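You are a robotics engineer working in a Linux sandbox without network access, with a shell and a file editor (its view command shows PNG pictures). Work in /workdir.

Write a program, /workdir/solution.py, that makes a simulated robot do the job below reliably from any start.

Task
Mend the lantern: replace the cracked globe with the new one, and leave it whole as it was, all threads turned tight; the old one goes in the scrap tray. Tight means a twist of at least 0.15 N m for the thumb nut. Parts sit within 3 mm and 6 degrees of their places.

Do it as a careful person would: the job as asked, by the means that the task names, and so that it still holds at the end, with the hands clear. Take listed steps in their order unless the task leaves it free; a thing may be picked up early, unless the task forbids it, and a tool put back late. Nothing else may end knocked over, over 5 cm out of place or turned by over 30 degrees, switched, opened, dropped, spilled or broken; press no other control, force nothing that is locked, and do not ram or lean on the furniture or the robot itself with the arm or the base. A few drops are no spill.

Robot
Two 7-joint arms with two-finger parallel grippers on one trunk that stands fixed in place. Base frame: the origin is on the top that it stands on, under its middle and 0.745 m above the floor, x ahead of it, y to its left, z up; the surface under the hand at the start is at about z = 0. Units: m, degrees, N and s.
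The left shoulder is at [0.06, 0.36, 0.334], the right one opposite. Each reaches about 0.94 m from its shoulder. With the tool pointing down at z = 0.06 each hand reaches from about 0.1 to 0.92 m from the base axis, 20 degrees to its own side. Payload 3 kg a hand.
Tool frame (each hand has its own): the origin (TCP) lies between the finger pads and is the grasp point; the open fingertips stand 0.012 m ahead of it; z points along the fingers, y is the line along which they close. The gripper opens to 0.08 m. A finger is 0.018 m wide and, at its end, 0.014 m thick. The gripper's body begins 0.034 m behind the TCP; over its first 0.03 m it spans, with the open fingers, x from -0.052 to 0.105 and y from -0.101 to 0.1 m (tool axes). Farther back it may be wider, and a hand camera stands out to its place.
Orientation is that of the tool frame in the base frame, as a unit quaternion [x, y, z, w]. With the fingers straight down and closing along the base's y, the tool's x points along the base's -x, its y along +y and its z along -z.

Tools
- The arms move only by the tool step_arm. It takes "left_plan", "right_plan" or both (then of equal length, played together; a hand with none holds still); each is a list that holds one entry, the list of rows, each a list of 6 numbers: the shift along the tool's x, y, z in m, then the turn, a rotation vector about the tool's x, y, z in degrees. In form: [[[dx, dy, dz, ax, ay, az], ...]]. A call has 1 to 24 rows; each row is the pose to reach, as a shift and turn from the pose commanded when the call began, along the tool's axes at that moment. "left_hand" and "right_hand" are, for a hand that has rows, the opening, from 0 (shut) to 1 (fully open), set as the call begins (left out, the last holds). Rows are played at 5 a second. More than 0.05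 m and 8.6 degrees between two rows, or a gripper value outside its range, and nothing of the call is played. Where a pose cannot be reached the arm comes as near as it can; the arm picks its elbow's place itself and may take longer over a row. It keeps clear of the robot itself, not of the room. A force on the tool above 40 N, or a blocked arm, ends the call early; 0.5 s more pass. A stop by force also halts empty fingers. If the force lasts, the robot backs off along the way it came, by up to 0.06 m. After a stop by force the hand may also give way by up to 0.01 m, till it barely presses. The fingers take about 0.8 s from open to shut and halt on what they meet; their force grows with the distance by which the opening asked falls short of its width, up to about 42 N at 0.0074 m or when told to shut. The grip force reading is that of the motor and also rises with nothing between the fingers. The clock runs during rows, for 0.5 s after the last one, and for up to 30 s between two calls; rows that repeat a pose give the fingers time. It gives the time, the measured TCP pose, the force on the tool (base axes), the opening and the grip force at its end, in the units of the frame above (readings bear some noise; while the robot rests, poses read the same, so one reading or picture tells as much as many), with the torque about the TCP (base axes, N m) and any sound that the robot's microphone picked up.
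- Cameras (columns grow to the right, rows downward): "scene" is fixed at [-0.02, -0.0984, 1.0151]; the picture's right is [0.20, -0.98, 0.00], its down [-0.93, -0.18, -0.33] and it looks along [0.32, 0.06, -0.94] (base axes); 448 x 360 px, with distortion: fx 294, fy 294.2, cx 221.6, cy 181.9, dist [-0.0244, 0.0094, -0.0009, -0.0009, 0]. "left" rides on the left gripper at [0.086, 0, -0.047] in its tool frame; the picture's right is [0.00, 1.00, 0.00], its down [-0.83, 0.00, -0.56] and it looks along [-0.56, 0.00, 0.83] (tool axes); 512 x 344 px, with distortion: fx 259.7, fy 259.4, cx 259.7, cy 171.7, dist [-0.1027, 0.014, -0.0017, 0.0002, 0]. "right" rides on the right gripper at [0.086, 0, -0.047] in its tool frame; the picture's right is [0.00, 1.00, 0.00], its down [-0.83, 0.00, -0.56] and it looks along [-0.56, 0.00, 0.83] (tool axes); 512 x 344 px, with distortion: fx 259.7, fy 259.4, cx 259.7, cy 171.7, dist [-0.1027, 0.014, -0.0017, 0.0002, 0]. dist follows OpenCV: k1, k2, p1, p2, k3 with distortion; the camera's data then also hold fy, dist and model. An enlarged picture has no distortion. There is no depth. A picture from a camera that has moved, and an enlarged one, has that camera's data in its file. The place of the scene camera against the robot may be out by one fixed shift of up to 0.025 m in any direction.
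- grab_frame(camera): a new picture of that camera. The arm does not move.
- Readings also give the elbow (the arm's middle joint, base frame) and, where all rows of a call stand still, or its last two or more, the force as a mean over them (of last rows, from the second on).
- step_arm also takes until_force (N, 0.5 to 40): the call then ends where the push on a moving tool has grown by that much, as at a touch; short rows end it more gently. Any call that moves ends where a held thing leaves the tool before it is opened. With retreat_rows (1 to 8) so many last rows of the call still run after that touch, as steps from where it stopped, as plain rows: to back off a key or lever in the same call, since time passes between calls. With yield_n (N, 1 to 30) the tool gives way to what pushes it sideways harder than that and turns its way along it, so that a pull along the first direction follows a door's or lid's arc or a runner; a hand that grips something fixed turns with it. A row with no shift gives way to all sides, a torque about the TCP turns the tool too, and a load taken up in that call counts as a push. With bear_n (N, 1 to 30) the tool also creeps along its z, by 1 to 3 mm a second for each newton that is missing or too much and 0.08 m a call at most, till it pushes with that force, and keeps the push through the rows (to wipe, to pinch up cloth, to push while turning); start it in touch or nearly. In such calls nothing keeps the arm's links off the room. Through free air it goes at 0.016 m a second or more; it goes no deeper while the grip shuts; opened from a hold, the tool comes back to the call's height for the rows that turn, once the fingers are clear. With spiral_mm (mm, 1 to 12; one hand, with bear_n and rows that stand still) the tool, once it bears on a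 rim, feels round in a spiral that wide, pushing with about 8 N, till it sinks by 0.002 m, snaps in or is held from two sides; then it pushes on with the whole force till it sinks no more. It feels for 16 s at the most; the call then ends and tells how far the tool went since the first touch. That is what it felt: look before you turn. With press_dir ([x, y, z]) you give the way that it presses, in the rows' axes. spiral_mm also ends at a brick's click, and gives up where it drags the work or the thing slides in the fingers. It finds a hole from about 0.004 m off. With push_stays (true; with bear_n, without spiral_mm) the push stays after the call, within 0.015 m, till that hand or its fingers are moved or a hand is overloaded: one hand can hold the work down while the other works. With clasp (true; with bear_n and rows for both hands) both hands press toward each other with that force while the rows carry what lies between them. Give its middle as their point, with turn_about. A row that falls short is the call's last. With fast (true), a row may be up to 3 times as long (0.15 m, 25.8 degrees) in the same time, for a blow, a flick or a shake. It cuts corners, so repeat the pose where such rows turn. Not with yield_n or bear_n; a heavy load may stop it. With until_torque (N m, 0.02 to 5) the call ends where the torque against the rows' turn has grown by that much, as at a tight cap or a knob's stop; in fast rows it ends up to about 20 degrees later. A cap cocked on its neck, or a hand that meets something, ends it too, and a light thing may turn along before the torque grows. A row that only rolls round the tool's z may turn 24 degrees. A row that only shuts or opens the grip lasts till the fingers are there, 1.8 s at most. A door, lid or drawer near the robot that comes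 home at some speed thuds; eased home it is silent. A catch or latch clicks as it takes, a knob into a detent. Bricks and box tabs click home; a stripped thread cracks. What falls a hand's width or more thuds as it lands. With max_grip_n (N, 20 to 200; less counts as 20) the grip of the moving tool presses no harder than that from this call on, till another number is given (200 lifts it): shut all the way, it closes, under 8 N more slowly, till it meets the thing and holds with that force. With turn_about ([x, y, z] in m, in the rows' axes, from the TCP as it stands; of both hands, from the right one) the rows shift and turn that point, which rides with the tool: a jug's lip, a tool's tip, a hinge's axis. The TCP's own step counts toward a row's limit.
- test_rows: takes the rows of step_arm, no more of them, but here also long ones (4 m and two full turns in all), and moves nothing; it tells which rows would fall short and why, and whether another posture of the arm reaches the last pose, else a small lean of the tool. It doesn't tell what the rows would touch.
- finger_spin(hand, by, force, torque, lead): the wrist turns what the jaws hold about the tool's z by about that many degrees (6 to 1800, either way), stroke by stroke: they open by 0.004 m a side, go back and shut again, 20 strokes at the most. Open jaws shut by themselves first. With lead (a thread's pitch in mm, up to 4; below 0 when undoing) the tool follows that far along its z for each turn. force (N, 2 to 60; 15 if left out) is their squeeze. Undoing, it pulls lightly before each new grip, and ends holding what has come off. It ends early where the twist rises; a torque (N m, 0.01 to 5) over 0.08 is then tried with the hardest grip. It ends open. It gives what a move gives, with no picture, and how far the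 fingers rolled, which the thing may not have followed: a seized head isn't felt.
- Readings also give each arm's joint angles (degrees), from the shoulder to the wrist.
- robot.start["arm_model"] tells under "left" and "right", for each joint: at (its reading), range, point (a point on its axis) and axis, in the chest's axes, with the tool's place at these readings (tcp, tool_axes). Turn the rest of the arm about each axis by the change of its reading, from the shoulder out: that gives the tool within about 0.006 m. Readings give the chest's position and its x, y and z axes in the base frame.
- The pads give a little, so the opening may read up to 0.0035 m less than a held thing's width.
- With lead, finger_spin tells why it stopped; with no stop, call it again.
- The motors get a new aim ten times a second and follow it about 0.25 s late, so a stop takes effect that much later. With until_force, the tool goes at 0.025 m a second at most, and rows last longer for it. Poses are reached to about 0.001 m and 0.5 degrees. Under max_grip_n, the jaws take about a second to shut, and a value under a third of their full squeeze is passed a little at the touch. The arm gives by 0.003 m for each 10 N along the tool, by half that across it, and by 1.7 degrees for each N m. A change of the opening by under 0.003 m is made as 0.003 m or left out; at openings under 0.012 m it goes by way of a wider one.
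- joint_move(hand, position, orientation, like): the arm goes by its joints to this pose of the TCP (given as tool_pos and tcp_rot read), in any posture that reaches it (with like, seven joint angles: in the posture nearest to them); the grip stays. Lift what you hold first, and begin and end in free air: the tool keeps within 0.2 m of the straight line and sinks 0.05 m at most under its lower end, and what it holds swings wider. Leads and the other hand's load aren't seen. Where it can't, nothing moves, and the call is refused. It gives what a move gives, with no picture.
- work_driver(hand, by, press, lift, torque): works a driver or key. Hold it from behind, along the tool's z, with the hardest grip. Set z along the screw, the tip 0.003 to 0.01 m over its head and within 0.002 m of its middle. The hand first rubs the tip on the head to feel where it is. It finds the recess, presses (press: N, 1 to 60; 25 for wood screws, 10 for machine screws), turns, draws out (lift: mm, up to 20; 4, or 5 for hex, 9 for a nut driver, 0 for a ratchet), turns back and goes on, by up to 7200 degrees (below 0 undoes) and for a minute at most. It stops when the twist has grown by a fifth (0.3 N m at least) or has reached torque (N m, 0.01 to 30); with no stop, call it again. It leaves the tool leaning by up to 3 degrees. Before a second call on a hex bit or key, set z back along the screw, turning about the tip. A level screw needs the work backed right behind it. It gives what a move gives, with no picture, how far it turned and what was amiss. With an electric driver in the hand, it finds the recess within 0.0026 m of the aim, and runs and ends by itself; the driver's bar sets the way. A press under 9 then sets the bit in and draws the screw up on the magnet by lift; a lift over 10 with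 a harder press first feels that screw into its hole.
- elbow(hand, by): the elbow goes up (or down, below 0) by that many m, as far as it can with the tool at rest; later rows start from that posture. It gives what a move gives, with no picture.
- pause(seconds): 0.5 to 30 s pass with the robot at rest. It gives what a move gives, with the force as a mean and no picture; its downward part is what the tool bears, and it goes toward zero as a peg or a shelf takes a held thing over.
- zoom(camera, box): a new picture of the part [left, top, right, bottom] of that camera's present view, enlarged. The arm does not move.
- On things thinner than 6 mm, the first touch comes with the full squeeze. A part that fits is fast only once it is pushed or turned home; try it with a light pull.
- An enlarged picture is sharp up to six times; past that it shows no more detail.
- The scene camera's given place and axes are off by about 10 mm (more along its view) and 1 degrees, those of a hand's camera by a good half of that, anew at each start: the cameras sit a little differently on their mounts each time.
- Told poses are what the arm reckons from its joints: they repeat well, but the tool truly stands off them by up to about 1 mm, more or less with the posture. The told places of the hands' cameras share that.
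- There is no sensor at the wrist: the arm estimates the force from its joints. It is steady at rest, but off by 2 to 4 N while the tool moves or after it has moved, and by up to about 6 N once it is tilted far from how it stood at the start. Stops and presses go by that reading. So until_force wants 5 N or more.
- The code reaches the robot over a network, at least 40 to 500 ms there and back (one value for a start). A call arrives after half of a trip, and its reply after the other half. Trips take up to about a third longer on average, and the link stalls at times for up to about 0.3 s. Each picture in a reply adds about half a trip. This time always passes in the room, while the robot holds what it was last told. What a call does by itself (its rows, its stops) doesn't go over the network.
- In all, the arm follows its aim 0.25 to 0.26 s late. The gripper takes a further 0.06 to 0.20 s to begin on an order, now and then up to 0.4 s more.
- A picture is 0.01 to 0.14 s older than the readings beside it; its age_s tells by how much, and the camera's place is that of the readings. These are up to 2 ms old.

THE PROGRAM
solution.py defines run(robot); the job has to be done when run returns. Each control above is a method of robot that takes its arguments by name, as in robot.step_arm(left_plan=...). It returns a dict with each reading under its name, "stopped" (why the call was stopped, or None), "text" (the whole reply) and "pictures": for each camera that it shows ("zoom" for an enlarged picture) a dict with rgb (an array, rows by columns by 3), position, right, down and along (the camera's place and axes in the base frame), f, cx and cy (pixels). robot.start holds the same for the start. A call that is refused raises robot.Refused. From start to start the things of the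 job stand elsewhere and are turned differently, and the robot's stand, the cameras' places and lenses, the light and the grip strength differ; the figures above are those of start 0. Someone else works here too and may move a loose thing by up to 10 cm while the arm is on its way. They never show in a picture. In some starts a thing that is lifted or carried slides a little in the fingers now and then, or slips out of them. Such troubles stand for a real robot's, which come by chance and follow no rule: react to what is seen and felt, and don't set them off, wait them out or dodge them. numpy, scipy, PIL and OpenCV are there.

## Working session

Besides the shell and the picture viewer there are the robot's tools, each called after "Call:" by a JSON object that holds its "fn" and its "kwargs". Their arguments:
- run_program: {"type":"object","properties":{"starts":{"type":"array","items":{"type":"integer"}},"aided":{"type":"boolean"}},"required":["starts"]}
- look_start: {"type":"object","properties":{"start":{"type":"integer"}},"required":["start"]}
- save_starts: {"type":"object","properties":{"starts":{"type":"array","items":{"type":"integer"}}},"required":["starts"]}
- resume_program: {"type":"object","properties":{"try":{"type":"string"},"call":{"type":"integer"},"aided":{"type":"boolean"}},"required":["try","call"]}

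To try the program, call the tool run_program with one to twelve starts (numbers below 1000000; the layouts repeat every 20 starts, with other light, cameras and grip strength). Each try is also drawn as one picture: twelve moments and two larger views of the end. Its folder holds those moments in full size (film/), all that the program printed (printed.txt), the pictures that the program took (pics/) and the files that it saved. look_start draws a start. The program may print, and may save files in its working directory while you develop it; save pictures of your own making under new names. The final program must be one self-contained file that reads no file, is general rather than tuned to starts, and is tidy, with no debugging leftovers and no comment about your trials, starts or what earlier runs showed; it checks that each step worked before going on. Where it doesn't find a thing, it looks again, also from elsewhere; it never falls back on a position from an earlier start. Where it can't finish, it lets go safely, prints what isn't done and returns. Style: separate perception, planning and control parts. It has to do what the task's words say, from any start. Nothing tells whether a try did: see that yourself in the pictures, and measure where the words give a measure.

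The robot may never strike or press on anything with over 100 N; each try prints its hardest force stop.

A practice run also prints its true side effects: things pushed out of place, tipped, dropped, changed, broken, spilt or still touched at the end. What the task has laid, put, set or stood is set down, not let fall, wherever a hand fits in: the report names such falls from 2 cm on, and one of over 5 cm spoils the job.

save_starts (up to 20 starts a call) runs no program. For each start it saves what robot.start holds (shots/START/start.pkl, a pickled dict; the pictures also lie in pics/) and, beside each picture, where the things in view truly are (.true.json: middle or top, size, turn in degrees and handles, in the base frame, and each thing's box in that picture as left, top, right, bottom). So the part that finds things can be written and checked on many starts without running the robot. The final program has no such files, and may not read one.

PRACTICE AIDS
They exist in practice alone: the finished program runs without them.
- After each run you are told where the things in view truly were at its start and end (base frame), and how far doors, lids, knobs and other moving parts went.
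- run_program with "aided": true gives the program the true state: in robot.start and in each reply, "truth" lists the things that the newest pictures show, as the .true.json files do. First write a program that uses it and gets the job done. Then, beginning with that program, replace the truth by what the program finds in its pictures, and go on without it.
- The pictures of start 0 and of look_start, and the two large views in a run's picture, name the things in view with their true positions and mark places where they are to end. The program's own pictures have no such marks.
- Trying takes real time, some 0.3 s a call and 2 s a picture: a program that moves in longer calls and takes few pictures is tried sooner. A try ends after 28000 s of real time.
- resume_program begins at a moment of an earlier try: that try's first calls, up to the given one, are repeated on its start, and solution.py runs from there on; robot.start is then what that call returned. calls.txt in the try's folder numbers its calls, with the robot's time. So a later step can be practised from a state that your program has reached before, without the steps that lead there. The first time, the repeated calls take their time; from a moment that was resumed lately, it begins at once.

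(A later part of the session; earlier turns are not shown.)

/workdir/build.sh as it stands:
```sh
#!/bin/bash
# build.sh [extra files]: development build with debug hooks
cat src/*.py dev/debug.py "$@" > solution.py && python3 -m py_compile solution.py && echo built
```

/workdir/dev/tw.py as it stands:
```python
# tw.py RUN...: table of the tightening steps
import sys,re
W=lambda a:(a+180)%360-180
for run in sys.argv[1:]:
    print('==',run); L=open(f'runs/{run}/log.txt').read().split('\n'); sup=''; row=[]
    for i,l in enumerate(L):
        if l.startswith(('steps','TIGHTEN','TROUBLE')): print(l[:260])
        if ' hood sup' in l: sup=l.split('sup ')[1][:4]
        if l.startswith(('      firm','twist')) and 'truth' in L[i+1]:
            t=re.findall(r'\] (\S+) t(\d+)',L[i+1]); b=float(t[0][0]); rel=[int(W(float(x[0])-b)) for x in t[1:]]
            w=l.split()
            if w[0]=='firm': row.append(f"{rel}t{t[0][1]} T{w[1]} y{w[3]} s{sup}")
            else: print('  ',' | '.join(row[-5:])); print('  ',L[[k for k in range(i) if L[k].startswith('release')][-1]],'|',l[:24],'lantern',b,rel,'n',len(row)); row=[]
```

View /workdir/my/s308.png

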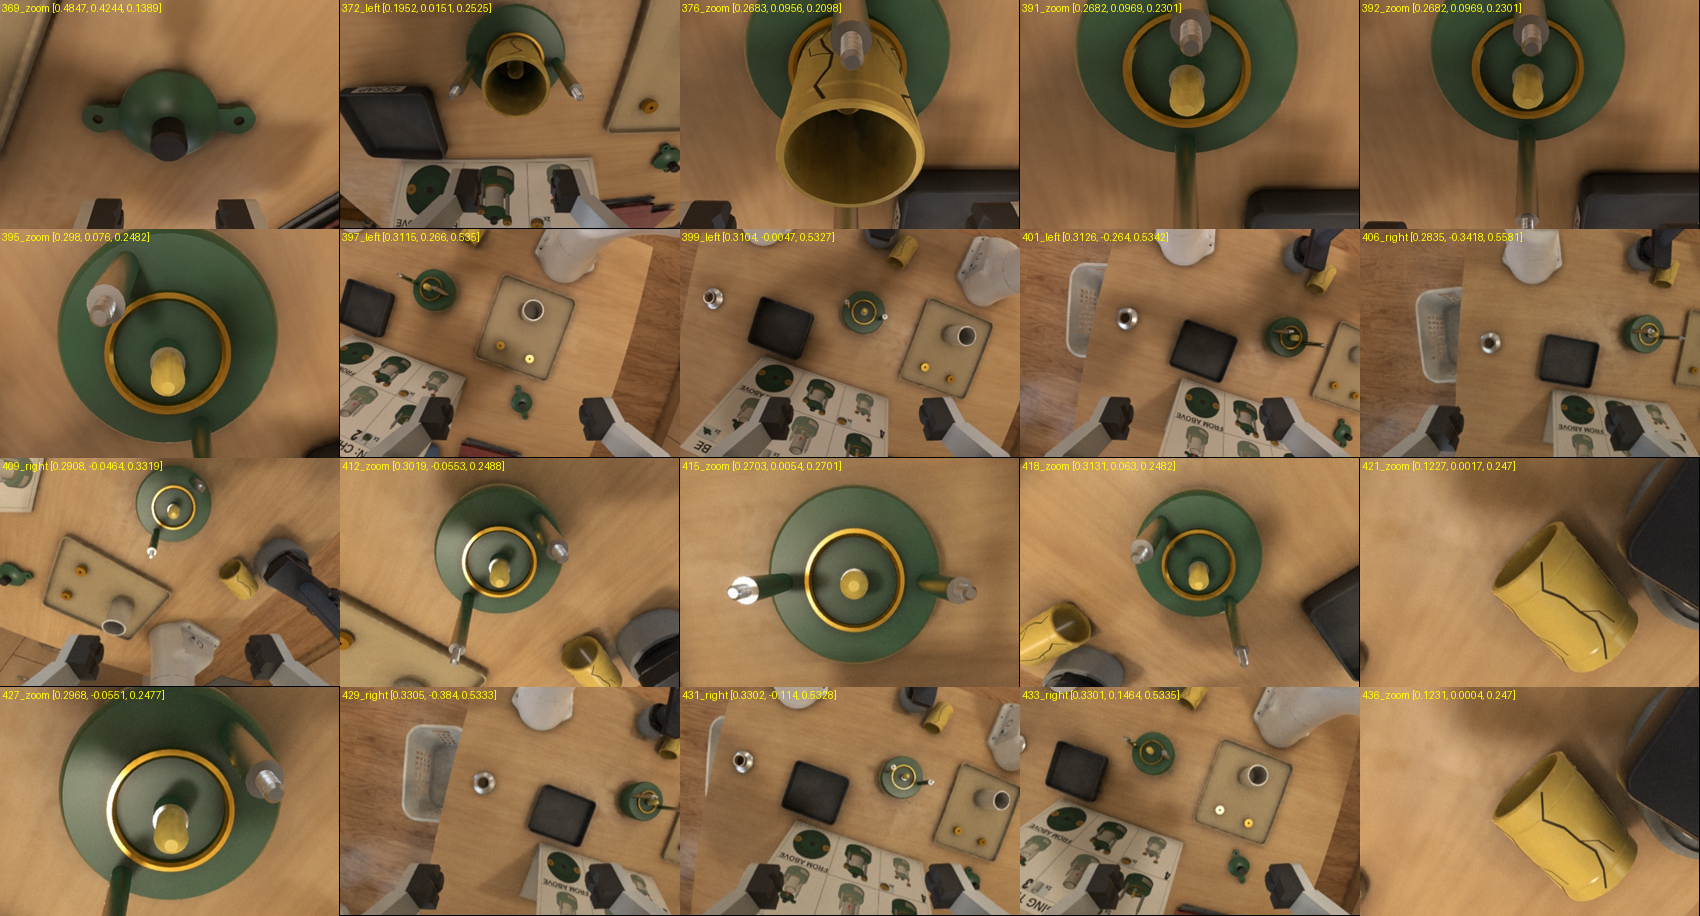

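Call:
{"fn": "run_program", "kwargs": {"starts": [401,402,405,413,414,416,417,418,408,407,411,406]}}

```text
start 401: the program ran to its end; ended at 1770 s after 1235 calls; force stops 0; side effects: none; picture: runs/040_start401/film.png
truly, at the start (base frame, m): lantern base middle [0.145, 0.04, 0.071], turned -111.0 degrees; new globe middle [0.342, 0.221, 0.042], turned -135.0 degrees; lantern hood middle [0.145, 0.04, 0.143], turned -111.0 degrees; thumb nut middle [0.162, 0.085, 0.139], turned -111.0 degrees; thumb nut middle [0.127, -0.005, 0.139], turned -111.0 degrees; cracked globe middle [0.145, 0.04, 0.09], turned -111.0 degrees; scrap tray top [0.246, -0.189, 0.004], turned -63.0 degrees; leaflet middle [0.573, 0.054, 0.133], turned -89.0 degrees; parts tray middle [0.307, 0.268, 0.008], turned -86.0 degrees; blue pyjama shorts middle [0.846, -0.001, 0.034], its own corners (two of the hem, then the upper outer ends) [[0.892, -0.011, 0.001], [0.883, 0.118, 0.001], [0.779, 0.117, 0.006], [0.753, -0.031, 0.002]], the middle of its top edge [0.826, 0.075, 0.001], 18% lying open
truly, at the end (base frame, m): lantern base middle [0.131, 0.036, 0.071], turned -123.0 degrees; new globe middle [0.13, 0.036, 0.09], turned 162.0 degrees; lantern hood middle [0.13, 0.037, 0.143], turned -123.0 degrees; thumb nut middle [0.157, 0.076, 0.139], turned 52.0 degrees; thumb nut middle [0.104, -0.004, 0.139], turned 91.0 degrees; cracked globe middle [0.241, -0.193, 0.042], turned -119.0 degrees; scrap tray top [0.246, -0.189, 0.004], turned -63.0 degrees; scrap tray middle [0.246, -0.189, 0.015], turned -63.0 degrees; leaflet middle [0.573, 0.054, 0.133], turned -89.0 degrees
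Trouble: a nut does not follow its thread
A nut is tight, at about 0.39 N m.
A nut is tight, at about 0.32 N m.
The lantern is mended.

start 402: the program ran to its end; ended at 2024 s after 1107 calls; force stops 0; side effects: none; picture: runs/040_start402/film.png
truly, at the start (base frame, m): lantern base middle [0.382, 0.002, 0.071], turned -80.0 degrees; new globe middle [0.211, 0.204, 0.042], turned 73.0 degrees; lantern hood middle [0.382, 0.002, 0.143], turned -80.0 degrees; thumb nut middle [0.373, 0.049, 0.139], turned -80.0 degrees; thumb nut middle [0.39, -0.045, 0.139], turned -80.0 degrees; cracked globe middle [0.382, 0.002, 0.09], turned -80.0 degrees; scrap tray top [0.328, -0.2, 0.004], turned -75.0 degrees; leaflet middle [0.575, 0.03, 0.133], turned -90.0 degrees; parts tray middle [0.303, 0.265, 0.008], turned -86.0 degrees; scrap tray middle [0.328, -0.2, 0.015], turned -75.0 degrees; folded red shorts middle [0.846, 0.357, 0.024], turned 91.0 degrees; folded grey shorts middle [0.853, 0.371, 0.008], turned 89.0 degrees
truly, at the end (base frame, m): lantern base middle [0.388, 0.001, 0.071], turned -83.0 degrees; new globe middle [0.388, 0.001, 0.09], turned 51.0 degrees; lantern hood middle [0.388, 0.001, 0.143], turned -83.0 degrees; thumb nut middle [0.382, 0.049, 0.139], turned -76.0 degrees; thumb nut middle [0.394, -0.046, 0.139], turned -107.0 degrees; cracked globe middle [0.331, -0.2, 0.042], turned -120.0 degrees; scrap tray top [0.328, -0.2, 0.004], turned -75.0 degrees; scrap tray middle [0.328, -0.2, 0.015], turned -75.0 degrees; leaflet middle [0.575, 0.03, 0.133], turned -90.0 degrees
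Trouble: the hood is not where it just was
A nut is tight, at about 0.50 N m.
A nut is tight, at about 0.36 N m.
The lantern is mended.

start 405: the program ran to its end; ended at 1328 s after 930 calls; force stops 0; side effects: none; picture: runs/040_start405/film.png
truly, at the start (base frame, m): lantern base middle [0.355, -0.013, 0.071], turned -60.0 degrees; new globe middle [0.343, 0.171, 0.042], turned 151.0 degrees; lantern hood middle [0.355, -0.013, 0.143], turned -60.0 degrees; thumb nut middle [0.331, 0.028, 0.139], turned -60.0 degrees; thumb nut middle [0.379, -0.055, 0.139], turned -60.0 degrees; cracked globe middle [0.355, -0.013, 0.09], turned -60.0 degrees; scrap tray top [0.28, -0.227, 0.004], turned -72.0 degrees; leaflet middle [0.575, 0.03, 0.133], turned -90.0 degrees; scrap tray middle [0.28, -0.227, 0.015], turned -72.0 degrees
truly, at the end (base frame, m): lantern base middle [0.356, -0.019, 0.071], turned -69.0 degrees; new globe middle [0.357, -0.018, 0.09], turned 172.0 degrees; lantern hood middle [0.357, -0.018, 0.143], turned -69.0 degrees; thumb nut middle [0.339, 0.026, 0.139], turned 137.0 degrees; thumb nut middle [0.373, -0.064, 0.139], turned 114.0 degrees; cracked globe middle [0.277, -0.223, 0.042], turned -120.0 degrees; scrap tray top [0.28, -0.227, 0.004], turned -72.0 degrees; leaflet middle [0.575, 0.03, 0.133], turned -90.0 degrees; parts tray middle [0.316, 0.253, 0.008], turned -93.0 degrees
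A nut is tight, at about 0.25 N m.
A nut is tight, at about 0.27 N m.
The lantern is mended.

start 413: the program ran to its end; ended at 1319 s after 955 calls; force stops 0; side effects: none; picture: runs/040_start413/film.png
truly, at the start (base frame, m): lantern base middle [0.292, -0.058, 0.071], turned -49.0 degrees; new globe middle [0.278, 0.1, 0.042], turned -7.0 degrees; lantern hood middle [0.292, -0.058, 0.143], turned -49.0 degrees; thumb nut middle [0.26, -0.022, 0.139], turned -49.0 degrees; thumb nut middle [0.323, -0.094, 0.139], turned -49.0 degrees; cracked globe middle [0.292, -0.058, 0.09], turned -49.0 degrees; scrap tray top [0.29, -0.342, 0.004], turned -61.0 degrees; scrap tray middle [0.29, -0.342, 0.015], turned -61.0 degrees; leaflet middle [0.543, -0.058, 0.133], turned -90.0 degrees; small tier middle [0.33, -0.57, 0.013], turned -93.0 degrees
truly, at the end (base frame, m): lantern base middle [0.297, -0.058, 0.071], turned -49.0 degrees; new globe middle [0.297, -0.059, 0.09], turned 34.0 degrees; lantern hood middle [0.297, -0.059, 0.143], turned -49.0 degrees; thumb nut middle [0.265, -0.022, 0.139], turned -139.0 degrees; thumb nut middle [0.328, -0.095, 0.139], turned 131.0 degrees; cracked globe middle [0.3, -0.344, 0.042], turned -120.0 degrees; scrap tray top [0.29, -0.342, 0.004], turned -61.0 degrees; leaflet middle [0.543, -0.058, 0.133], turned -90.0 degrees; parts tray middle [0.269, 0.188, 0.008], turned -80.0 degrees
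A nut is tight, at about 0.45 N m.
A nut is tight, at about 0.44 N m.
The lantern is mended.

start 414: the program ran to its end; ended at 1675 s after 899 calls; force stops 0; side effects: none; picture: runs/040_start414/film.png
truly, at the start (base frame, m): lantern base middle [0.36, -0.098, 0.071], turned -121.0 degrees; lantern hood middle [0.36, -0.098, 0.143], turned -121.0 degrees; thumb nut middle [0.385, -0.057, 0.139], turned -121.0 degrees; thumb nut middle [0.335, -0.139, 0.139], turned -121.0 degrees; cracked globe middle [0.36, -0.098, 0.09], turned -121.0 degrees; scrap tray top [0.279, -0.3, 0.004], turned -75.0 degrees; leaflet middle [0.567, -0.044, 0.133], turned -90.0 degrees; small tier middle [0.33, -0.57, 0.013], turned -93.0 degrees
truly, at the end (base frame, m): lantern base middle [0.367, -0.094, 0.071], turned -132.0 degrees; new globe middle [0.368, -0.095, 0.09], turned 148.0 degrees; lantern hood middle [0.368, -0.095, 0.143], turned -132.0 degrees; thumb nut middle [0.4, -0.059, 0.139], turned 22.0 degrees; thumb nut middle [0.335, -0.13, 0.139], turned -106.0 degrees; cracked globe middle [0.278, -0.308, 0.042], turned -119.0 degrees; scrap tray top [0.279, -0.3, 0.004], turned -75.0 degrees; parts tray middle [0.263, 0.156, 0.008], turned -101.0 degrees; leaflet middle [0.567, -0.044, 0.133], turned -90.0 degrees
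A nut is tight, at about 0.22 N m.
A nut is tight, at about 0.39 N m.
The lantern is mended.

start 416: the program ran to its end; ended at 1504 s after 965 calls; force stops 0; side effects: none; picture: runs/040_start416/film.png
truly, at the start (base frame, m): lantern base middle [0.254, -0.038, 0.071], turned -133.0 degrees; new globe middle [0.272, 0.168, 0.042], turned 31.0 degrees; lantern hood middle [0.254, -0.038, 0.143], turned -133.0 degrees; thumb nut middle [0.287, -0.003, 0.139], turned -133.0 degrees; thumb nut middle [0.221, -0.073, 0.139], turned -133.0 degrees; cracked globe middle [0.254, -0.038, 0.09], turned -133.0 degrees; scrap tray top [0.293, -0.287, 0.004], turned -105.0 degrees; leaflet middle [0.549, -0.103, 0.133], turned -85.0 degrees; scrap tray middle [0.293, -0.287, 0.015], turned -105.0 degrees
truly, at the end (base frame, m): lantern base middle [0.255, -0.04, 0.071], turned -143.0 degrees; new globe middle [0.254, -0.04, 0.09], turned -53.0 degrees; lantern hood middle [0.254, -0.04, 0.143], turned -144.0 degrees; thumb nut middle [0.294, -0.012, 0.139], turned 76.0 degrees; thumb nut middle [0.217, -0.069, 0.139], turned 35.0 degrees; cracked globe middle [0.301, -0.291, 0.042], turned -120.0 degrees; scrap tray top [0.293, -0.287, 0.004], turned -105.0 degrees; parts tray middle [0.272, 0.203, 0.008], turned -92.0 degrees; leaflet middle [0.549, -0.103, 0.133], turned -85.0 degrees; small tier middle [0.28, -0.52, 0.013], turned -93.0 degrees
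A nut is tight, at about 0.27 N m.
A nut is tight, at about 0.40 N m.
The lantern is mended.

start 417: the program ran to its end; ended at 1500 s after 1067 calls; force stops 0; side effects: none; picture: runs/040_start417/film.png
truly, at the start (base frame, m): lantern base middle [0.255, -0.121, 0.071], turned -88.0 degrees; new globe middle [0.266, 0.186, 0.042], turned 21.0 degrees; lantern hood middle [0.255, -0.121, 0.143], turned -88.0 degrees; thumb nut middle [0.253, -0.073, 0.139], turned -88.0 degrees; thumb nut middle [0.257, -0.169, 0.139], turned -88.0 degrees; cracked globe middle [0.255, -0.121, 0.09], turned -88.0 degrees; scrap tray top [0.274, -0.329, 0.004], turned -90.0 degrees; leaflet middle [0.557, -0.036, 0.133], turned -94.0 degrees; scrap tray middle [0.274, -0.329, 0.015], turned -90.0 degrees; small tier middle [0.33, -0.57, 0.013], turned -93.0 degrees; parts tray middle [0.288, 0.2, 0.008], turned -92.0 degrees
truly, at the end (base frame, m): lantern base middle [0.251, -0.129, 0.071], turned -101.0 degrees; new globe middle [0.251, -0.129, 0.09], turned -22.0 degrees; lantern hood middle [0.251, -0.13, 0.143], turned -101.0 degrees; thumb nut middle [0.261, -0.081, 0.139], turned 40.0 degrees; thumb nut middle [0.242, -0.176, 0.139], turned 75.0 degrees; cracked globe middle [0.291, -0.333, 0.042], turned -120.0 degrees; scrap tray top [0.274, -0.329, 0.004], turned -90.0 degrees; small tier middle [0.33, -0.57, 0.013], turned -93.0 degrees; leaflet middle [0.557, -0.036, 0.133], turned -94.0 degrees; parts tray middle [0.288, 0.2, 0.008], turned -92.0 degrees
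Trouble: the thumb nut slipped out of the fingers
A nut is tight, at about 0.29 N m.
A nut is tight, at about 0.30 N m.
The lantern is mended.

start 418: the program ran to its end; ended at 1615 s after 1096 calls; force stops 0; side effects: none; picture: runs/040_start418/film.png
truly, at the start (base frame, m): lantern base middle [0.313, 0.046, 0.071], turned -123.0 degrees; new globe middle [0.217, 0.238, 0.042], turned 54.0 degrees; lantern hood middle [0.313, 0.046, 0.143], turned -123.0 degrees; thumb nut middle [0.34, 0.086, 0.139], turned -123.0 degrees; thumb nut middle [0.287, 0.006, 0.139], turned -123.0 degrees; cracked globe middle [0.313, 0.046, 0.09], turned -123.0 degrees; scrap tray top [0.327, -0.233, 0.004], turned -54.0 degrees; leaflet middle [0.574, 0.077, 0.133], turned -90.0 degrees; scrap tray middle [0.327, -0.233, 0.015], turned -54.0 degrees; blue pyjama shorts middle [0.846, -0.001, 0.034], its own corners (two of the hem, then the upper outer ends) [[0.892, -0.011, 0.001], [0.883, 0.118, 0.001], [0.779, 0.117, 0.006], [0.753, -0.031, 0.002]], the middle of its top edge [0.826, 0.075, 0.001], 18% lying open; folded red shorts middle [0.846, 0.357, 0.024], turned 91.0 degrees; folded grey shorts middle [0.853, 0.371, 0.008], turned 89.0 degrees; parts tray middle [0.311, 0.274, 0.008], turned -87.0 degrees
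truly, at the end (base frame, m): lantern base middle [0.319, 0.051, 0.071], turned -130.0 degrees; new globe middle [0.318, 0.05, 0.09], turned -16.0 degrees; lantern hood middle [0.318, 0.051, 0.143], turned -130.0 degrees; thumb nut middle [0.35, 0.087, 0.139], turned -180.0 degrees; thumb nut middle [0.288, 0.014, 0.139], turned 129.0 degrees; cracked globe middle [0.338, -0.225, 0.042], turned -119.0 degrees; scrap tray middle [0.327, -0.233, 0.015], turned -54.0 degrees; leaflet middle [0.574, 0.077, 0.133], turned -90.0 degrees
A nut is tight, at about 0.27 N m.
A nut is tight, at about 0.40 N m.
The lantern is mended.

start 408: the program ran to its end; ended at 1632 s after 994 calls; force stops 0; side effects: none; picture: runs/040_start408/film.png
truly, at the start (base frame, m): lantern base middle [0.261, 0.012, 0.071], turned -100.0 degrees; new globe middle [0.247, 0.302, 0.042], turned -169.0 degrees; lantern hood middle [0.261, 0.012, 0.143], turned -100.0 degrees; thumb nut middle [0.27, 0.059, 0.139], turned -100.0 degrees; thumb nut middle [0.253, -0.035, 0.139], turned -100.0 degrees; cracked globe middle [0.261, 0.012, 0.09], turned -100.0 degrees; scrap tray top [0.366, -0.218, 0.004], turned -95.0 degrees; leaflet middle [0.576, -0.055, 0.133], turned -94.0 degrees; scrap tray middle [0.366, -0.218, 0.015], turned -95.0 degrees; parts tray middle [0.297, 0.299, 0.008], turned -95.0 degrees; folded red shorts middle [0.846, 0.357, 0.024], turned 91.0 degrees; folded grey shorts middle [0.853, 0.371, 0.008], turned 89.0 degrees
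truly, at the end (base frame, m): lantern base middle [0.262, 0.014, 0.071], turned -112.0 degrees; new globe middle [0.262, 0.014, 0.09], turned 139.0 degrees; lantern hood middle [0.261, 0.014, 0.143], turned -112.0 degrees; thumb nut middle [0.28, 0.059, 0.139], turned -143.0 degrees; thumb nut middle [0.244, -0.03, 0.139], turned 4.0 degrees; cracked globe middle [0.34, -0.228, 0.042], turned -120.0 degrees; scrap tray top [0.366, -0.218, 0.004], turned -95.0 degrees; leaflet middle [0.576, -0.055, 0.133], turned -94.0 degrees
Trouble: the thumb nut slipped out of the fingers
A nut is tight, at about 0.24 N m.
A nut is tight, at about 0.22 N m.
The lantern is mended.

start 407: the program ran to its end; ended at 1464 s after 977 calls; force stops 0; side effects: none; picture: runs/040_start407/film.png
truly, at the start (base frame, m): lantern base middle [0.224, 0.066, 0.071], turned -127.0 degrees; new globe middle [0.239, 0.301, 0.042], turned -155.0 degrees; lantern hood middle [0.224, 0.066, 0.143], turned -127.0 degrees; thumb nut middle [0.253, 0.104, 0.139], turned -127.0 degrees; thumb nut middle [0.195, 0.028, 0.139], turned -127.0 degrees; cracked globe middle [0.224, 0.066, 0.09], turned -127.0 degrees; scrap tray top [0.257, -0.166, 0.004], turned -114.0 degrees; leaflet middle [0.547, 0.077, 0.133], turned -90.0 degrees; blue pyjama shorts middle [0.846, 0.049, 0.034], its own corners (two of the hem, then the upper outer ends) [[0.892, 0.038, 0.001], [0.883, 0.168, 0.001], [0.779, 0.167, 0.006], [0.753, 0.019, 0.002]], the middle of its top edge [0.826, 0.124, 0.001], 18% lying open; parts tray middle [0.28, 0.316, 0.008], turned -93.0 degrees
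truly, at the end (base frame, m): lantern base middle [0.22, 0.063, 0.071], turned -126.0 degrees; new globe middle [0.221, 0.062, 0.09], turned 139.0 degrees; lantern hood middle [0.221, 0.062, 0.143], turned -126.0 degrees; thumb nut middle [0.249, 0.102, 0.139], turned -136.0 degrees; thumb nut middle [0.192, 0.024, 0.139], turned 54.0 degrees; cracked globe middle [0.262, -0.164, 0.042], turned -120.0 degrees; scrap tray top [0.257, -0.166, 0.004], turned -114.0 degrees; leaflet middle [0.547, 0.077, 0.133], turned -90.0 degrees
A nut is tight, at about 0.48 N m.
A nut is tight, at about 0.43 N m.
The lantern is mended.

start 411: the program ran to its end; ended at 1464 s after 874 calls; force stops 0; side effects: none; picture: runs/040_start411/film.png
truly, at the start (base frame, m): lantern base middle [0.268, 0.085, 0.071], turned -127.0 degrees; new globe middle [0.34, 0.258, 0.042], turned 143.0 degrees; lantern hood middle [0.268, 0.085, 0.143], turned -127.0 degrees; thumb nut middle [0.297, 0.123, 0.139], turned -127.0 degrees; thumb nut middle [0.24, 0.046, 0.139], turned -127.0 degrees; cracked globe middle [0.268, 0.085, 0.09], turned -127.0 degrees; scrap tray top [0.25, -0.151, 0.004], turned -75.0 degrees; leaflet middle [0.575, 0.08, 0.133], turned -90.0 degrees; parts tray middle [0.322, 0.334, 0.008], turned -88.0 degrees; folded red shorts middle [0.846, 0.407, 0.024], turned 91.0 degrees; blue pyjama shorts middle [0.846, 0.049, 0.034], its own corners (two of the hem, then the upper outer ends) [[0.892, 0.039, 0.001], [0.883, 0.168, 0.001], [0.779, 0.167, 0.006], [0.753, 0.019, 0.002]], the middle of its top edge [0.826, 0.125, 0.001], 18% lying open; folded grey shorts middle [0.853, 0.421, 0.008], turned 89.0 degrees
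truly, at the end (base frame, m): lantern base middle [0.262, 0.084, 0.071], turned -134.0 degrees; new globe middle [0.262, 0.084, 0.09], turned 71.0 degrees; lantern hood middle [0.262, 0.085, 0.143], turned -134.0 degrees; thumb nut middle [0.295, 0.119, 0.139], turned -19.0 degrees; thumb nut middle [0.229, 0.049, 0.139], turned 54.0 degrees; cracked globe middle [0.241, -0.154, 0.042], turned -120.0 degrees; scrap tray top [0.25, -0.151, 0.004], turned -75.0 degrees; leaflet middle [0.575, 0.08, 0.133], turned -90.0 degrees
Trouble: the hood slipped out of the fingers
A nut is tight, at about 0.43 N m.
A nut is tight, at about 0.32 N m.
The lantern is mended.

start 406: the program ran to its end; ended at 1731 s after 1148 calls; force stops 0; side effects: none; picture: runs/040_start406/film.png
truly, at the start (base frame, m): lantern base middle [0.31, -0.005, 0.071], turned -47.0 degrees; new globe middle [0.225, 0.221, 0.042], turned 135.0 degrees; lantern hood middle [0.31, -0.005, 0.143], turned -47.0 degrees; thumb nut middle [0.278, 0.03, 0.139], turned -47.0 degrees; thumb nut middle [0.343, -0.04, 0.139], turned -47.0 degrees; cracked globe middle [0.31, -0.005, 0.09], turned -47.0 degrees; scrap tray top [0.336, -0.206, 0.004], turned -99.0 degrees; leaflet middle [0.575, 0.03, 0.133], turned -90.0 degrees; scrap tray middle [0.336, -0.206, 0.015], turned -99.0 degrees; blue pyjama shorts middle [0.846, -0.001, 0.034], its own corners (two of the hem, then the upper outer ends) [[0.892, -0.011, 0.001], [0.883, 0.118, 0.001], [0.779, 0.117, 0.006], [0.753, -0.031, 0.002]], the middle of its top edge [0.826, 0.075, 0.001], 18% lying open; parts tray middle [0.327, 0.242, 0.008], turned -90.0 degrees
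truly, at the end (base frame, m): lantern base middle [0.334, 0.014, 0.071], turned -95.0 degrees; new globe middle [0.334, 0.014, 0.09], turned 100.0 degrees; lantern hood middle [0.334, 0.014, 0.143], turned -95.0 degrees; thumb nut middle [0.338, 0.061, 0.139], turned 91.0 degrees; thumb nut middle [0.33, -0.034, 0.139], turned 70.0 degrees; cracked globe middle [0.334, -0.214, 0.042], turned -120.0 degrees; scrap tray top [0.336, -0.206, 0.004], turned -99.0 degrees; leaflet middle [0.575, 0.03, 0.133], turned -90.0 degrees; parts tray middle [0.327, 0.242, 0.008], turned -90.0 degrees
A nut is tight, at about 0.35 N m.
Trouble: a nut does not get tight
A nut is tight, at about 0.32 N m.
The lantern is mended.
```

```bash
cd /workdir; python3 - <<'E'
import glob,os,json,math
for run,first in (('040_start406',1040),):
    calls=[l.split() for l in open(f'runs/{run}/calls.txt') if l[0].isdigit()]
    s=''
    for c in calls[880:]:
        k={'step_arm':'s','grab_frame':'G','zoom':'\n%s %s Z'%(c[0],c[1]),'test_rows':'T','joint_move':'J'}[c[3]]
        s+=k
    print(s)
E
ls runs/040_start406/pics/*.png | tail -130 | xargs -n1 basename | tr '\n' ' '
```

```text
GsGsGsGsGssGsssssss
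900 1457.7 ZsssGsGsGsGsGsGssGsssssss
925 1486.1 ZsssssGsGsGsGsGssGsssssss
950 1514.1 ZssssGsGsGsGsGssGsssssss
974 1541.3 ZsssGsGsGsGsGsGsGsGsGsGssGsssssss
1007 1576.5 ZssssGsGsGsGsGsGssGsssssss
1033 1604.9 ZsssGsGsGsGsGsGssGsssssss
1058 1632.7 ZssssssGsGsGsGsGsGssGsssssss
1086 1664.1 ZssssssGsGsGsGsGsGsGsGsGsGssGsssGTsssssss
1127 1709.3 ZssssGsGsGsGsGsGsGssGs
519_zoom.png 525_zoom.png 534_left.png 540_left.png 544_left.png 548_zoom.png 550_left.png 554_zoom.png 559_zoom.png 562_zoom.png 565_zoom.png 569_zoom.png 575_zoom.png 579_zoom.png 582_zoom.png 585_zoom.png 589_left.png 592_zoom.png 595_zoom.png 599_zoom.png 603_zoom.png 607_zoom.png 612_zoom.png 616_zoom.png 619_zoom.png 623_zoom.png 630_left.png 634_zoom.png 637_zoom.png 642_zoom.png 645_zoom.png 649_zoom.png 652_zoom.png 656_zoom.png 660_zoom.png 667_zoom.png 679_left.png 685_left.png 688_left.png 692_zoom.png 694_left.png 698_zoom.png 702_zoom.png 708_zoom.png 711_zoom.png 715_zoom.png 719_zoom.png 722_zoom.png 725_zoom.png 728_zoom.png 732_left.png 736_zoom.png 739_zoom.png 743_zoom.png 749_zoom.png 754_zoom.png 758_zoom.png 762_zoom.png 767_zoom.png 770_zoom.png 775_left.png 778_zoom.png 782_zoom.png 786_zoom.png 789_zoom.png 792_zoom.png 795_zoom.png 798_zoom.png 801_zoom.png 803_left.png 812_zoom.png 818_left.png 820_left.png 822_left.png 824_left.png 826_left.png 828_left.png 830_left.png 832_left.png 835_left.png 837_left.png 846_zoom.png 853_left.png 855_left.png 857_left.png 859_left.png 861_left.png 863_left.png 865_left.png 867_left.png 869_left.png 871_left.png 874_left.png 883_zoom.png 888_left.png 890_left.png 892_left.png 894_left.png 896_left.png 898_left.png 900_left.png 902_left.png 904_left.png 906_left.png 909_left.png 917_zoom.png 921_left.png 923_left.png 925_left.png 927_left.png 931_left.png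 939_zoom.png 944_left.png 946_left.png 948_left.png 950_left.png 952_left.png 956_left.png 964_zoom.png 968_left.png 970_left.png 972_left.png 974_left.png 976_left.png 978_left.png 981_left.png 989_zoom.png 995_left.png 997_left.png 999_left.png 
```

View /workdir/runs/040_start406/film.png

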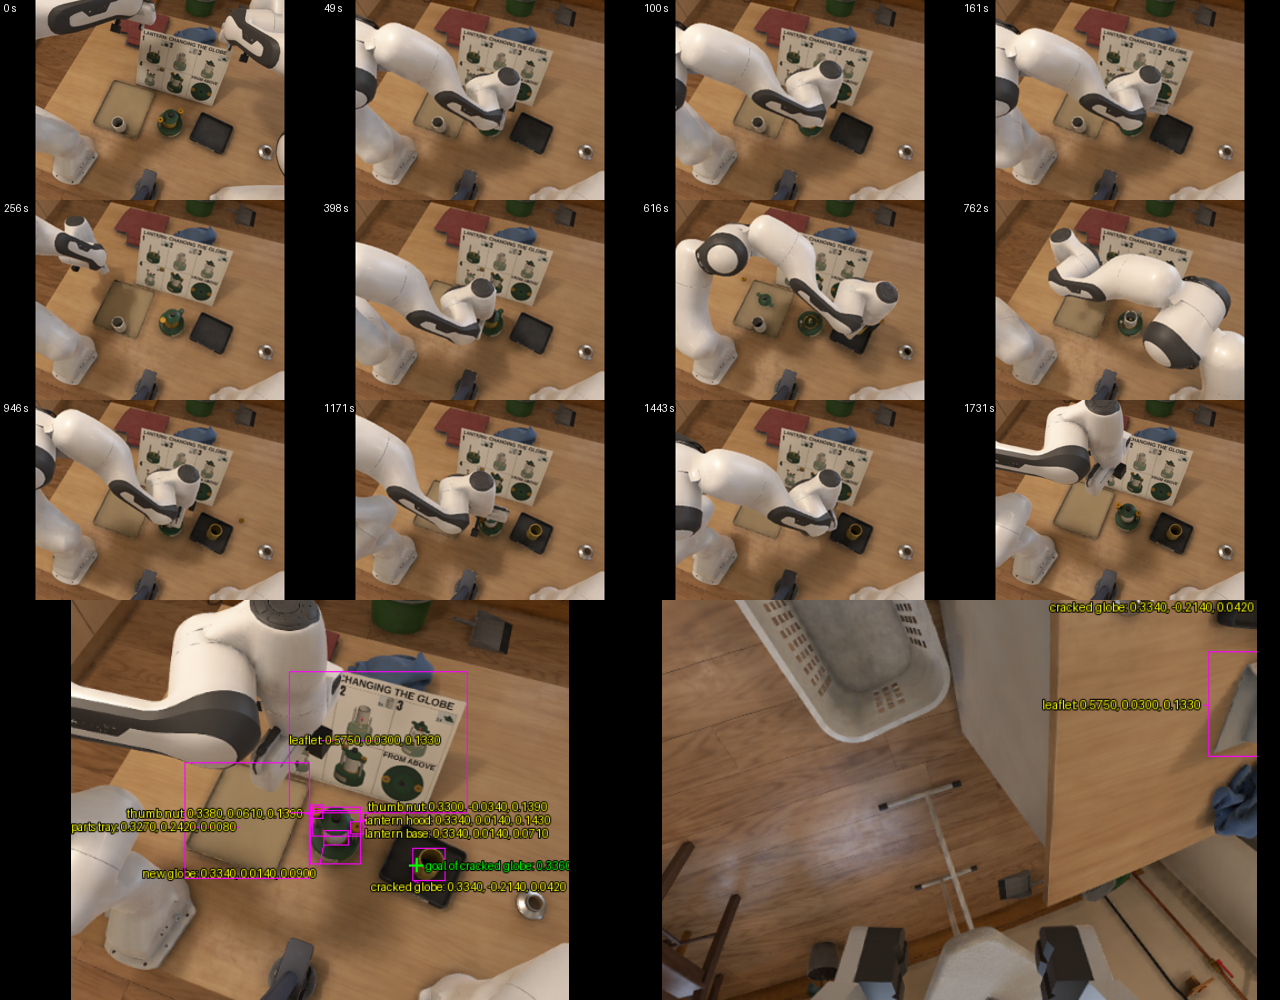

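```bash
cd /workdir; ./build.sh
```

```text
built
```

Call:
{"fn": "run_program", "kwargs": {"starts": [406,401,408], "aided": true}}

```text
start 406: the program ran to its end; ended at 1423 s after 823 calls; force stops 1, the hardest at 50 N; side effects: none; picture: runs/041_start406/film.png
truly, at the start (base frame, m): lantern base middle [0.31, -0.005, 0.071], turned -47.0 degrees; new globe middle [0.225, 0.221, 0.042], turned 135.0 degrees; lantern hood middle [0.31, -0.005, 0.143], turned -47.0 degrees; thumb nut middle [0.278, 0.03, 0.139], turned -47.0 degrees; thumb nut middle [0.343, -0.04, 0.139], turned -47.0 degrees; cracked globe middle [0.31, -0.005, 0.09], turned -47.0 degrees; scrap tray top [0.336, -0.206, 0.004], turned -99.0 degrees; leaflet middle [0.575, 0.03, 0.133], turned -90.0 degrees; scrap tray middle [0.336, -0.206, 0.015], turned -99.0 degrees; blue pyjama shorts middle [0.846, -0.001, 0.034], its own corners (two of the hem, then the upper outer ends) [[0.892, -0.011, 0.001], [0.883, 0.118, 0.001], [0.779, 0.117, 0.006], [0.753, -0.031, 0.002]], the middle of its top edge [0.826, 0.075, 0.001], 18% lying open; parts tray middle [0.327, 0.242, 0.008], turned -90.0 degrees
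truly, at the end (base frame, m): lantern base middle [0.247, 0.052, 0.071], turned 141.0 degrees; new globe middle [0.248, 0.052, 0.09], turned -16.0 degrees; lantern hood middle [0.248, 0.053, 0.143], turned 141.0 degrees; thumb nut middle [0.284, 0.022, 0.139], turned -31.0 degrees; thumb nut middle [0.21, 0.082, 0.139], turned 5.0 degrees; cracked globe middle [0.333, -0.214, 0.042], turned -120.0 degrees; scrap tray top [0.336, -0.206, 0.004], turned -99.0 degrees; leaflet middle [0.575, 0.03, 0.133], turned -90.0 degrees; parts tray middle [0.327, 0.242, 0.008], turned -90.0 degrees
Trouble: the lantern is not where it just was
Trouble: the lantern is not where it just was
Trouble: the lantern is not where it just was
Trouble: the left arm was stopped: stopped in row 1 (left hand): the force on the tool passed its limit at 50 N (the readings are from after the stop); the commanded pose is now the measured one
Trouble: a nut is not where it just was
Trouble: a nut is not where it just was
Not done: screw on the second nut; tighten the second nut; tighten the first nut; take the hands away

start 401: the program ran to its end; ended at 1516 s after 1078 calls; force stops 0; side effects: none; picture: runs/041_start401/film.png
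truly, at the start (base frame, m): lantern base middle [0.145, 0.04, 0.071], turned -111.0 degrees; new globe middle [0.342, 0.221, 0.042], turned -135.0 degrees; lantern hood middle [0.145, 0.04, 0.143], turned -111.0 degrees; thumb nut middle [0.162, 0.085, 0.139], turned -111.0 degrees; thumb nut middle [0.127, -0.005, 0.139], turned -111.0 degrees; cracked globe middle [0.145, 0.04, 0.09], turned -111.0 degrees; scrap tray top [0.246, -0.189, 0.004], turned -63.0 degrees; leaflet middle [0.573, 0.054, 0.133], turned -89.0 degrees; parts tray middle [0.307, 0.268, 0.008], turned -86.0 degrees; blue pyjama shorts middle [0.846, -0.001, 0.034], its own corners (two of the hem, then the upper outer ends) [[0.892, -0.011, 0.001], [0.883, 0.118, 0.001], [0.779, 0.117, 0.006], [0.753, -0.031, 0.002]], the middle of its top edge [0.826, 0.075, 0.001], 18% lying open
truly, at the end (base frame, m): lantern base middle [0.141, 0.042, 0.071], turned -114.0 degrees; new globe middle [0.141, 0.043, 0.09], turned 171.0 degrees; lantern hood middle [0.141, 0.043, 0.143], turned 66.0 degrees; thumb nut middle [0.161, 0.086, 0.139], turned 67.0 degrees; thumb nut middle [0.122, -0.001, 0.139], turned 1.0 degrees; cracked globe middle [0.24, -0.193, 0.042], turned -120.0 degrees; scrap tray middle [0.246, -0.189, 0.015], turned -63.0 degrees; leaflet middle [0.573, 0.054, 0.133], turned -89.0 degrees
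A nut is tight, at about 0.25 N m.
A nut is tight, at about 0.35 N m.
The lantern is mended.

start 408: the program ran to its end; ended at 1498 s after 892 calls; force stops 0; side effects: none; picture: runs/041_start408/film.png
truly, at the start (base frame, m): lantern base middle [0.261, 0.012, 0.071], turned -100.0 degrees; new globe middle [0.247, 0.302, 0.042], turned -169.0 degrees; lantern hood middle [0.261, 0.012, 0.143], turned -100.0 degrees; thumb nut middle [0.27, 0.059, 0.139], turned -100.0 degrees; thumb nut middle [0.253, -0.035, 0.139], turned -100.0 degrees; cracked globe middle [0.261, 0.012, 0.09], turned -100.0 degrees; scrap tray top [0.366, -0.218, 0.004], turned -95.0 degrees; leaflet middle [0.576, -0.055, 0.133], turned -94.0 degrees; scrap tray middle [0.366, -0.218, 0.015], turned -95.0 degrees; parts tray middle [0.297, 0.299, 0.008], turned -95.0 degrees; folded red shorts middle [0.846, 0.357, 0.024], turned 91.0 degrees; folded grey shorts middle [0.853, 0.371, 0.008], turned 89.0 degrees
truly, at the end (base frame, m): lantern base middle [0.26, 0.01, 0.071], turned -114.0 degrees; new globe middle [0.261, 0.011, 0.09], turned 136.0 degrees; lantern hood middle [0.261, 0.01, 0.143], turned -115.0 degrees; thumb nut middle [0.28, 0.054, 0.139], turned -27.0 degrees; thumb nut middle [0.241, -0.034, 0.139], turned 77.0 degrees; cracked globe middle [0.34, -0.227, 0.042], turned -120.0 degrees; scrap tray top [0.366, -0.218, 0.004], turned -95.0 degrees; leaflet middle [0.576, -0.055, 0.133], turned -94.0 degrees
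A nut is tight, at about 0.26 N m.
A nut is tight, at about 0.28 N m.
The lantern is mended.
```

```bash
cd /workdir; cp proven_039.py solution.py; for s in 406 401 408; do python3 dev/tw.py 041_start$s | cut -c1-220; done; python3 dev/t32.py '041_*'
```

```text
== 041_start406
TROUBLE the lantern is not where it just was 1095.6 
TROUBLE the lantern is not where it just was 1110.5 
TROUBLE the lantern is not where it just was 1125.4 
TROUBLE the left arm was stopped: stopped in row 1 (left hand): the force on the tool passed its limit at 50 N (the readings are from after the stop); the commanded pose is now the measured one 1344.0 
TROUBLE a nut is not where it just was 1370.5 
TROUBLE a nut is not where it just was 1417.6 
== 041_start401
   [-27, 128]t0 T0.18 y0 s0.81 | [-27, 122]t0 T0.16 y0 s0.81 | [-27, 116]t0 T0.21 y0 s0.81 | [-27, 110]t0 T0.16 y0 s0.81 | [-27, 104]t0 T0.14 y0 s0.81
   release idle 0.15 | twist False 0.2274999999 lantern -109.0 [-27, 104] n 10
   [-27, 68]t0 T0.09 y0 s0.81 | [-27, 62]t0 T0.09 y0 s0.81 | [-27, 56]t0 T0.08 y0 s0.81 | [-27, 50]t0 T0.02 y0 s0.81 | [-27, 44]t0 T-0.04 y0 s0.81
   release idle 0.2 | twist False 0.13 0.00109 lantern -109.0 [-27, 44] n 10
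   [-27, 8]t0 T0.02 y0 s0.81 | [-27, 3]t0 T0.02 y0 s0.81 | [-27, -4]t0 T0.07 y0 s0.81 | [-27, -9]t0 T0.05 y0 s0.81 | [-27, -15]t0 T0.04 y0 s0.81
   release idle 0.23 | twist False 0.1050000000 lantern -109.0 [-27, -15] n 10
   [-28, -52]t0 T0.07 y0 s0.81 | [-28, -58]t0 T0.15 y0 s0.81 | [-28, -64]t0 T0.08 y0 s0.81 | [-28, -70]t0 T0.01 y0 s0.81 | [-28, -76]t0 T-0.01 y0 s0.81
   release idle 0.15 | twist False 0.115 0.0008 lantern -108.0 [-28, -76] n 10
   [-27, -111]t0 T0.08 y0 s0.81 | [-27, -117]t0 T0.06 y0 s0.81 | [-27, -123]t0 T0.15 y0 s0.81 | [-27, -129]t0 T0.11 y0 s0.81 | [-27, -135]t0 T0.02 y0 s0.81
   release idle 0.2 | twist False 0.1725 0.000 lantern -109.0 [-27, -135] n 10
   [-27, -171]t0 T-0.04 y0 s0.81 | [-27, -177]t0 T0.03 y0 s0.81 | [-27, 177]t0 T-0.03 y0 s0.81 | [-27, 171]t0 T0.04 y0 s0.81 | [-27, 165]t0 T-0.08 y0 s0.81
   release idle 0.17 | twist False 0.0875 0.000 lantern -109.0 [-27, 165] n 10
   [-28, 129]t0 T0.04 y0 s0.81 | [-28, 125]t0 T0.17 y0 s0.81 | [-28, 120]t0 T0.23 y0 s0.81 | [-28, 116]t0 T0.27 y0 s0.81 | [-28, 116]t0 T0.18 y0 s0.81
   release idle 0.27 | twist True 0.2525 0.0004 lantern -109.0 [-28, 116] n 10
   [-63, 116]t0 T-0.08 y0 s0.81 | [-69, 116]t0 T0.03 y0 s0.81 | [-75, 116]t0 T0.08 y0 s0.81 | [-81, 116]t0 T0.03 y0 s0.81 | [-87, 116]t0 T-0.03 y0 s0.81
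   release idle 0.19 | twist False 0.0575000000 lantern -109.0 [-87, 116] n 10
   [-122, 115]t0 T-0.06 y0 s0.81 | [-128, 115]t0 T-0.0 y0 s0.81 | [-134, 115]t0 T-0.01 y0 s0.81 | [-140, 115]t0 T-0.05 y0 s0.81 | [-146, 115]t0 T-0.07 y0 s0.81
   release idle 0.2 | twist False 0.0575000000 lantern -108.0 [-145, 115] n 10
   [-170, 115]t0 T0.15 y0 s0.81 | [-175, 115]t0 T0.2 y0 s0.81 | [-179, 115]t0 T0.46 y0 s0.81 | [-179, 115]t0 T0.23 y0 s0.81 | [-179, 115]t0 T0.13 y0 s0.81
   release idle 0.22 | twist False 0.3475000000 lantern -109.0 [-179, 115] n 10
   [-179, 116]t0 T0.11 y0 s0.81 | [-179, 116]t0 T0.13 y0 s0.81 | [-179, 116]t0 T0.41 y0 s0.81 | [-179, 115]t0 T0.25 y0 s0.81
   release idle 0.17 | twist True 0.34750000000 lantern -114.0 [-179, 115] n 4
== 041_start408
   [-164, -53]t0 T-0.14 y0 s0.86 | [-164, -59]t0 T-0.05 y0 s0.86 | [-164, -65]t0 T0.02 y0 s0.86 | [-164, -71]t0 T0.01 y0 s0.86 | [-164, -77]t0 T-0.0 y0 s0.86
   release idle 0.11 | twist False 0.0124999999 lantern -103.0 [-164, -77] n 10
   [-164, -113]t0 T-0.05 y0 s0.86 | [-164, -118]t0 T-0.05 y0 s0.86 | [-164, -124]t0 T-0.04 y0 s0.86 | [-164, -130]t0 T-0.08 y0 s0.86 | [-164, -136]t0 T-0.08 y0 s0.86
   release idle 0.18 | twist False 0.0300000000 lantern -103.0 [-164, -136] n 10
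   [-164, -155]t0 T0.04 y0 s0.86 | [-164, -161]t0 T0.11 y0 s0.86 | [-164, -165]t0 T0.24 y0 s0.86 | [-164, -168]t0 T0.28 y0 s0.86 | [-164, -169]t1 T0.18 y0 s0.86
   release idle 0.04 | twist True 0.2625 -0.000 lantern -108.0 [-164, -169] n 7
   [159, -169]t0 T0.05 y0 s0.86 | [153, -169]t0 T0.08 y0 s0.86 | [147, -169]t0 T0.05 y0 s0.86 | [140, -169]t0 T-0.02 y0 s0.86 | [135, -169]t0 T-0.04 y0 s0.86
   release idle 0.12 | twist False 0.08 0.00022 lantern -108.0 [135, -169] n 10
   [99, -169]t0 T0.2 y0 s0.86 | [94, -169]t0 T0.23 y0 s0.86 | [90, -169]t0 T0.32 y0 s0.86 | [87, -168]t0 T0.21 y0 s0.86 | [87, -168]t1 T0.1 y0 s0.86
   release idle 0.07 | twist True 0.27749999999 lantern -114.0 [87, -169] n 10
041_start401 [(-19, 0.145), (-20, 0.145)] ['0.25', '0.35'] lantern -3
041_start408 [(-17, 0.145), (-18, 0.145)] ['0.26', '0.28'] lantern -14
```

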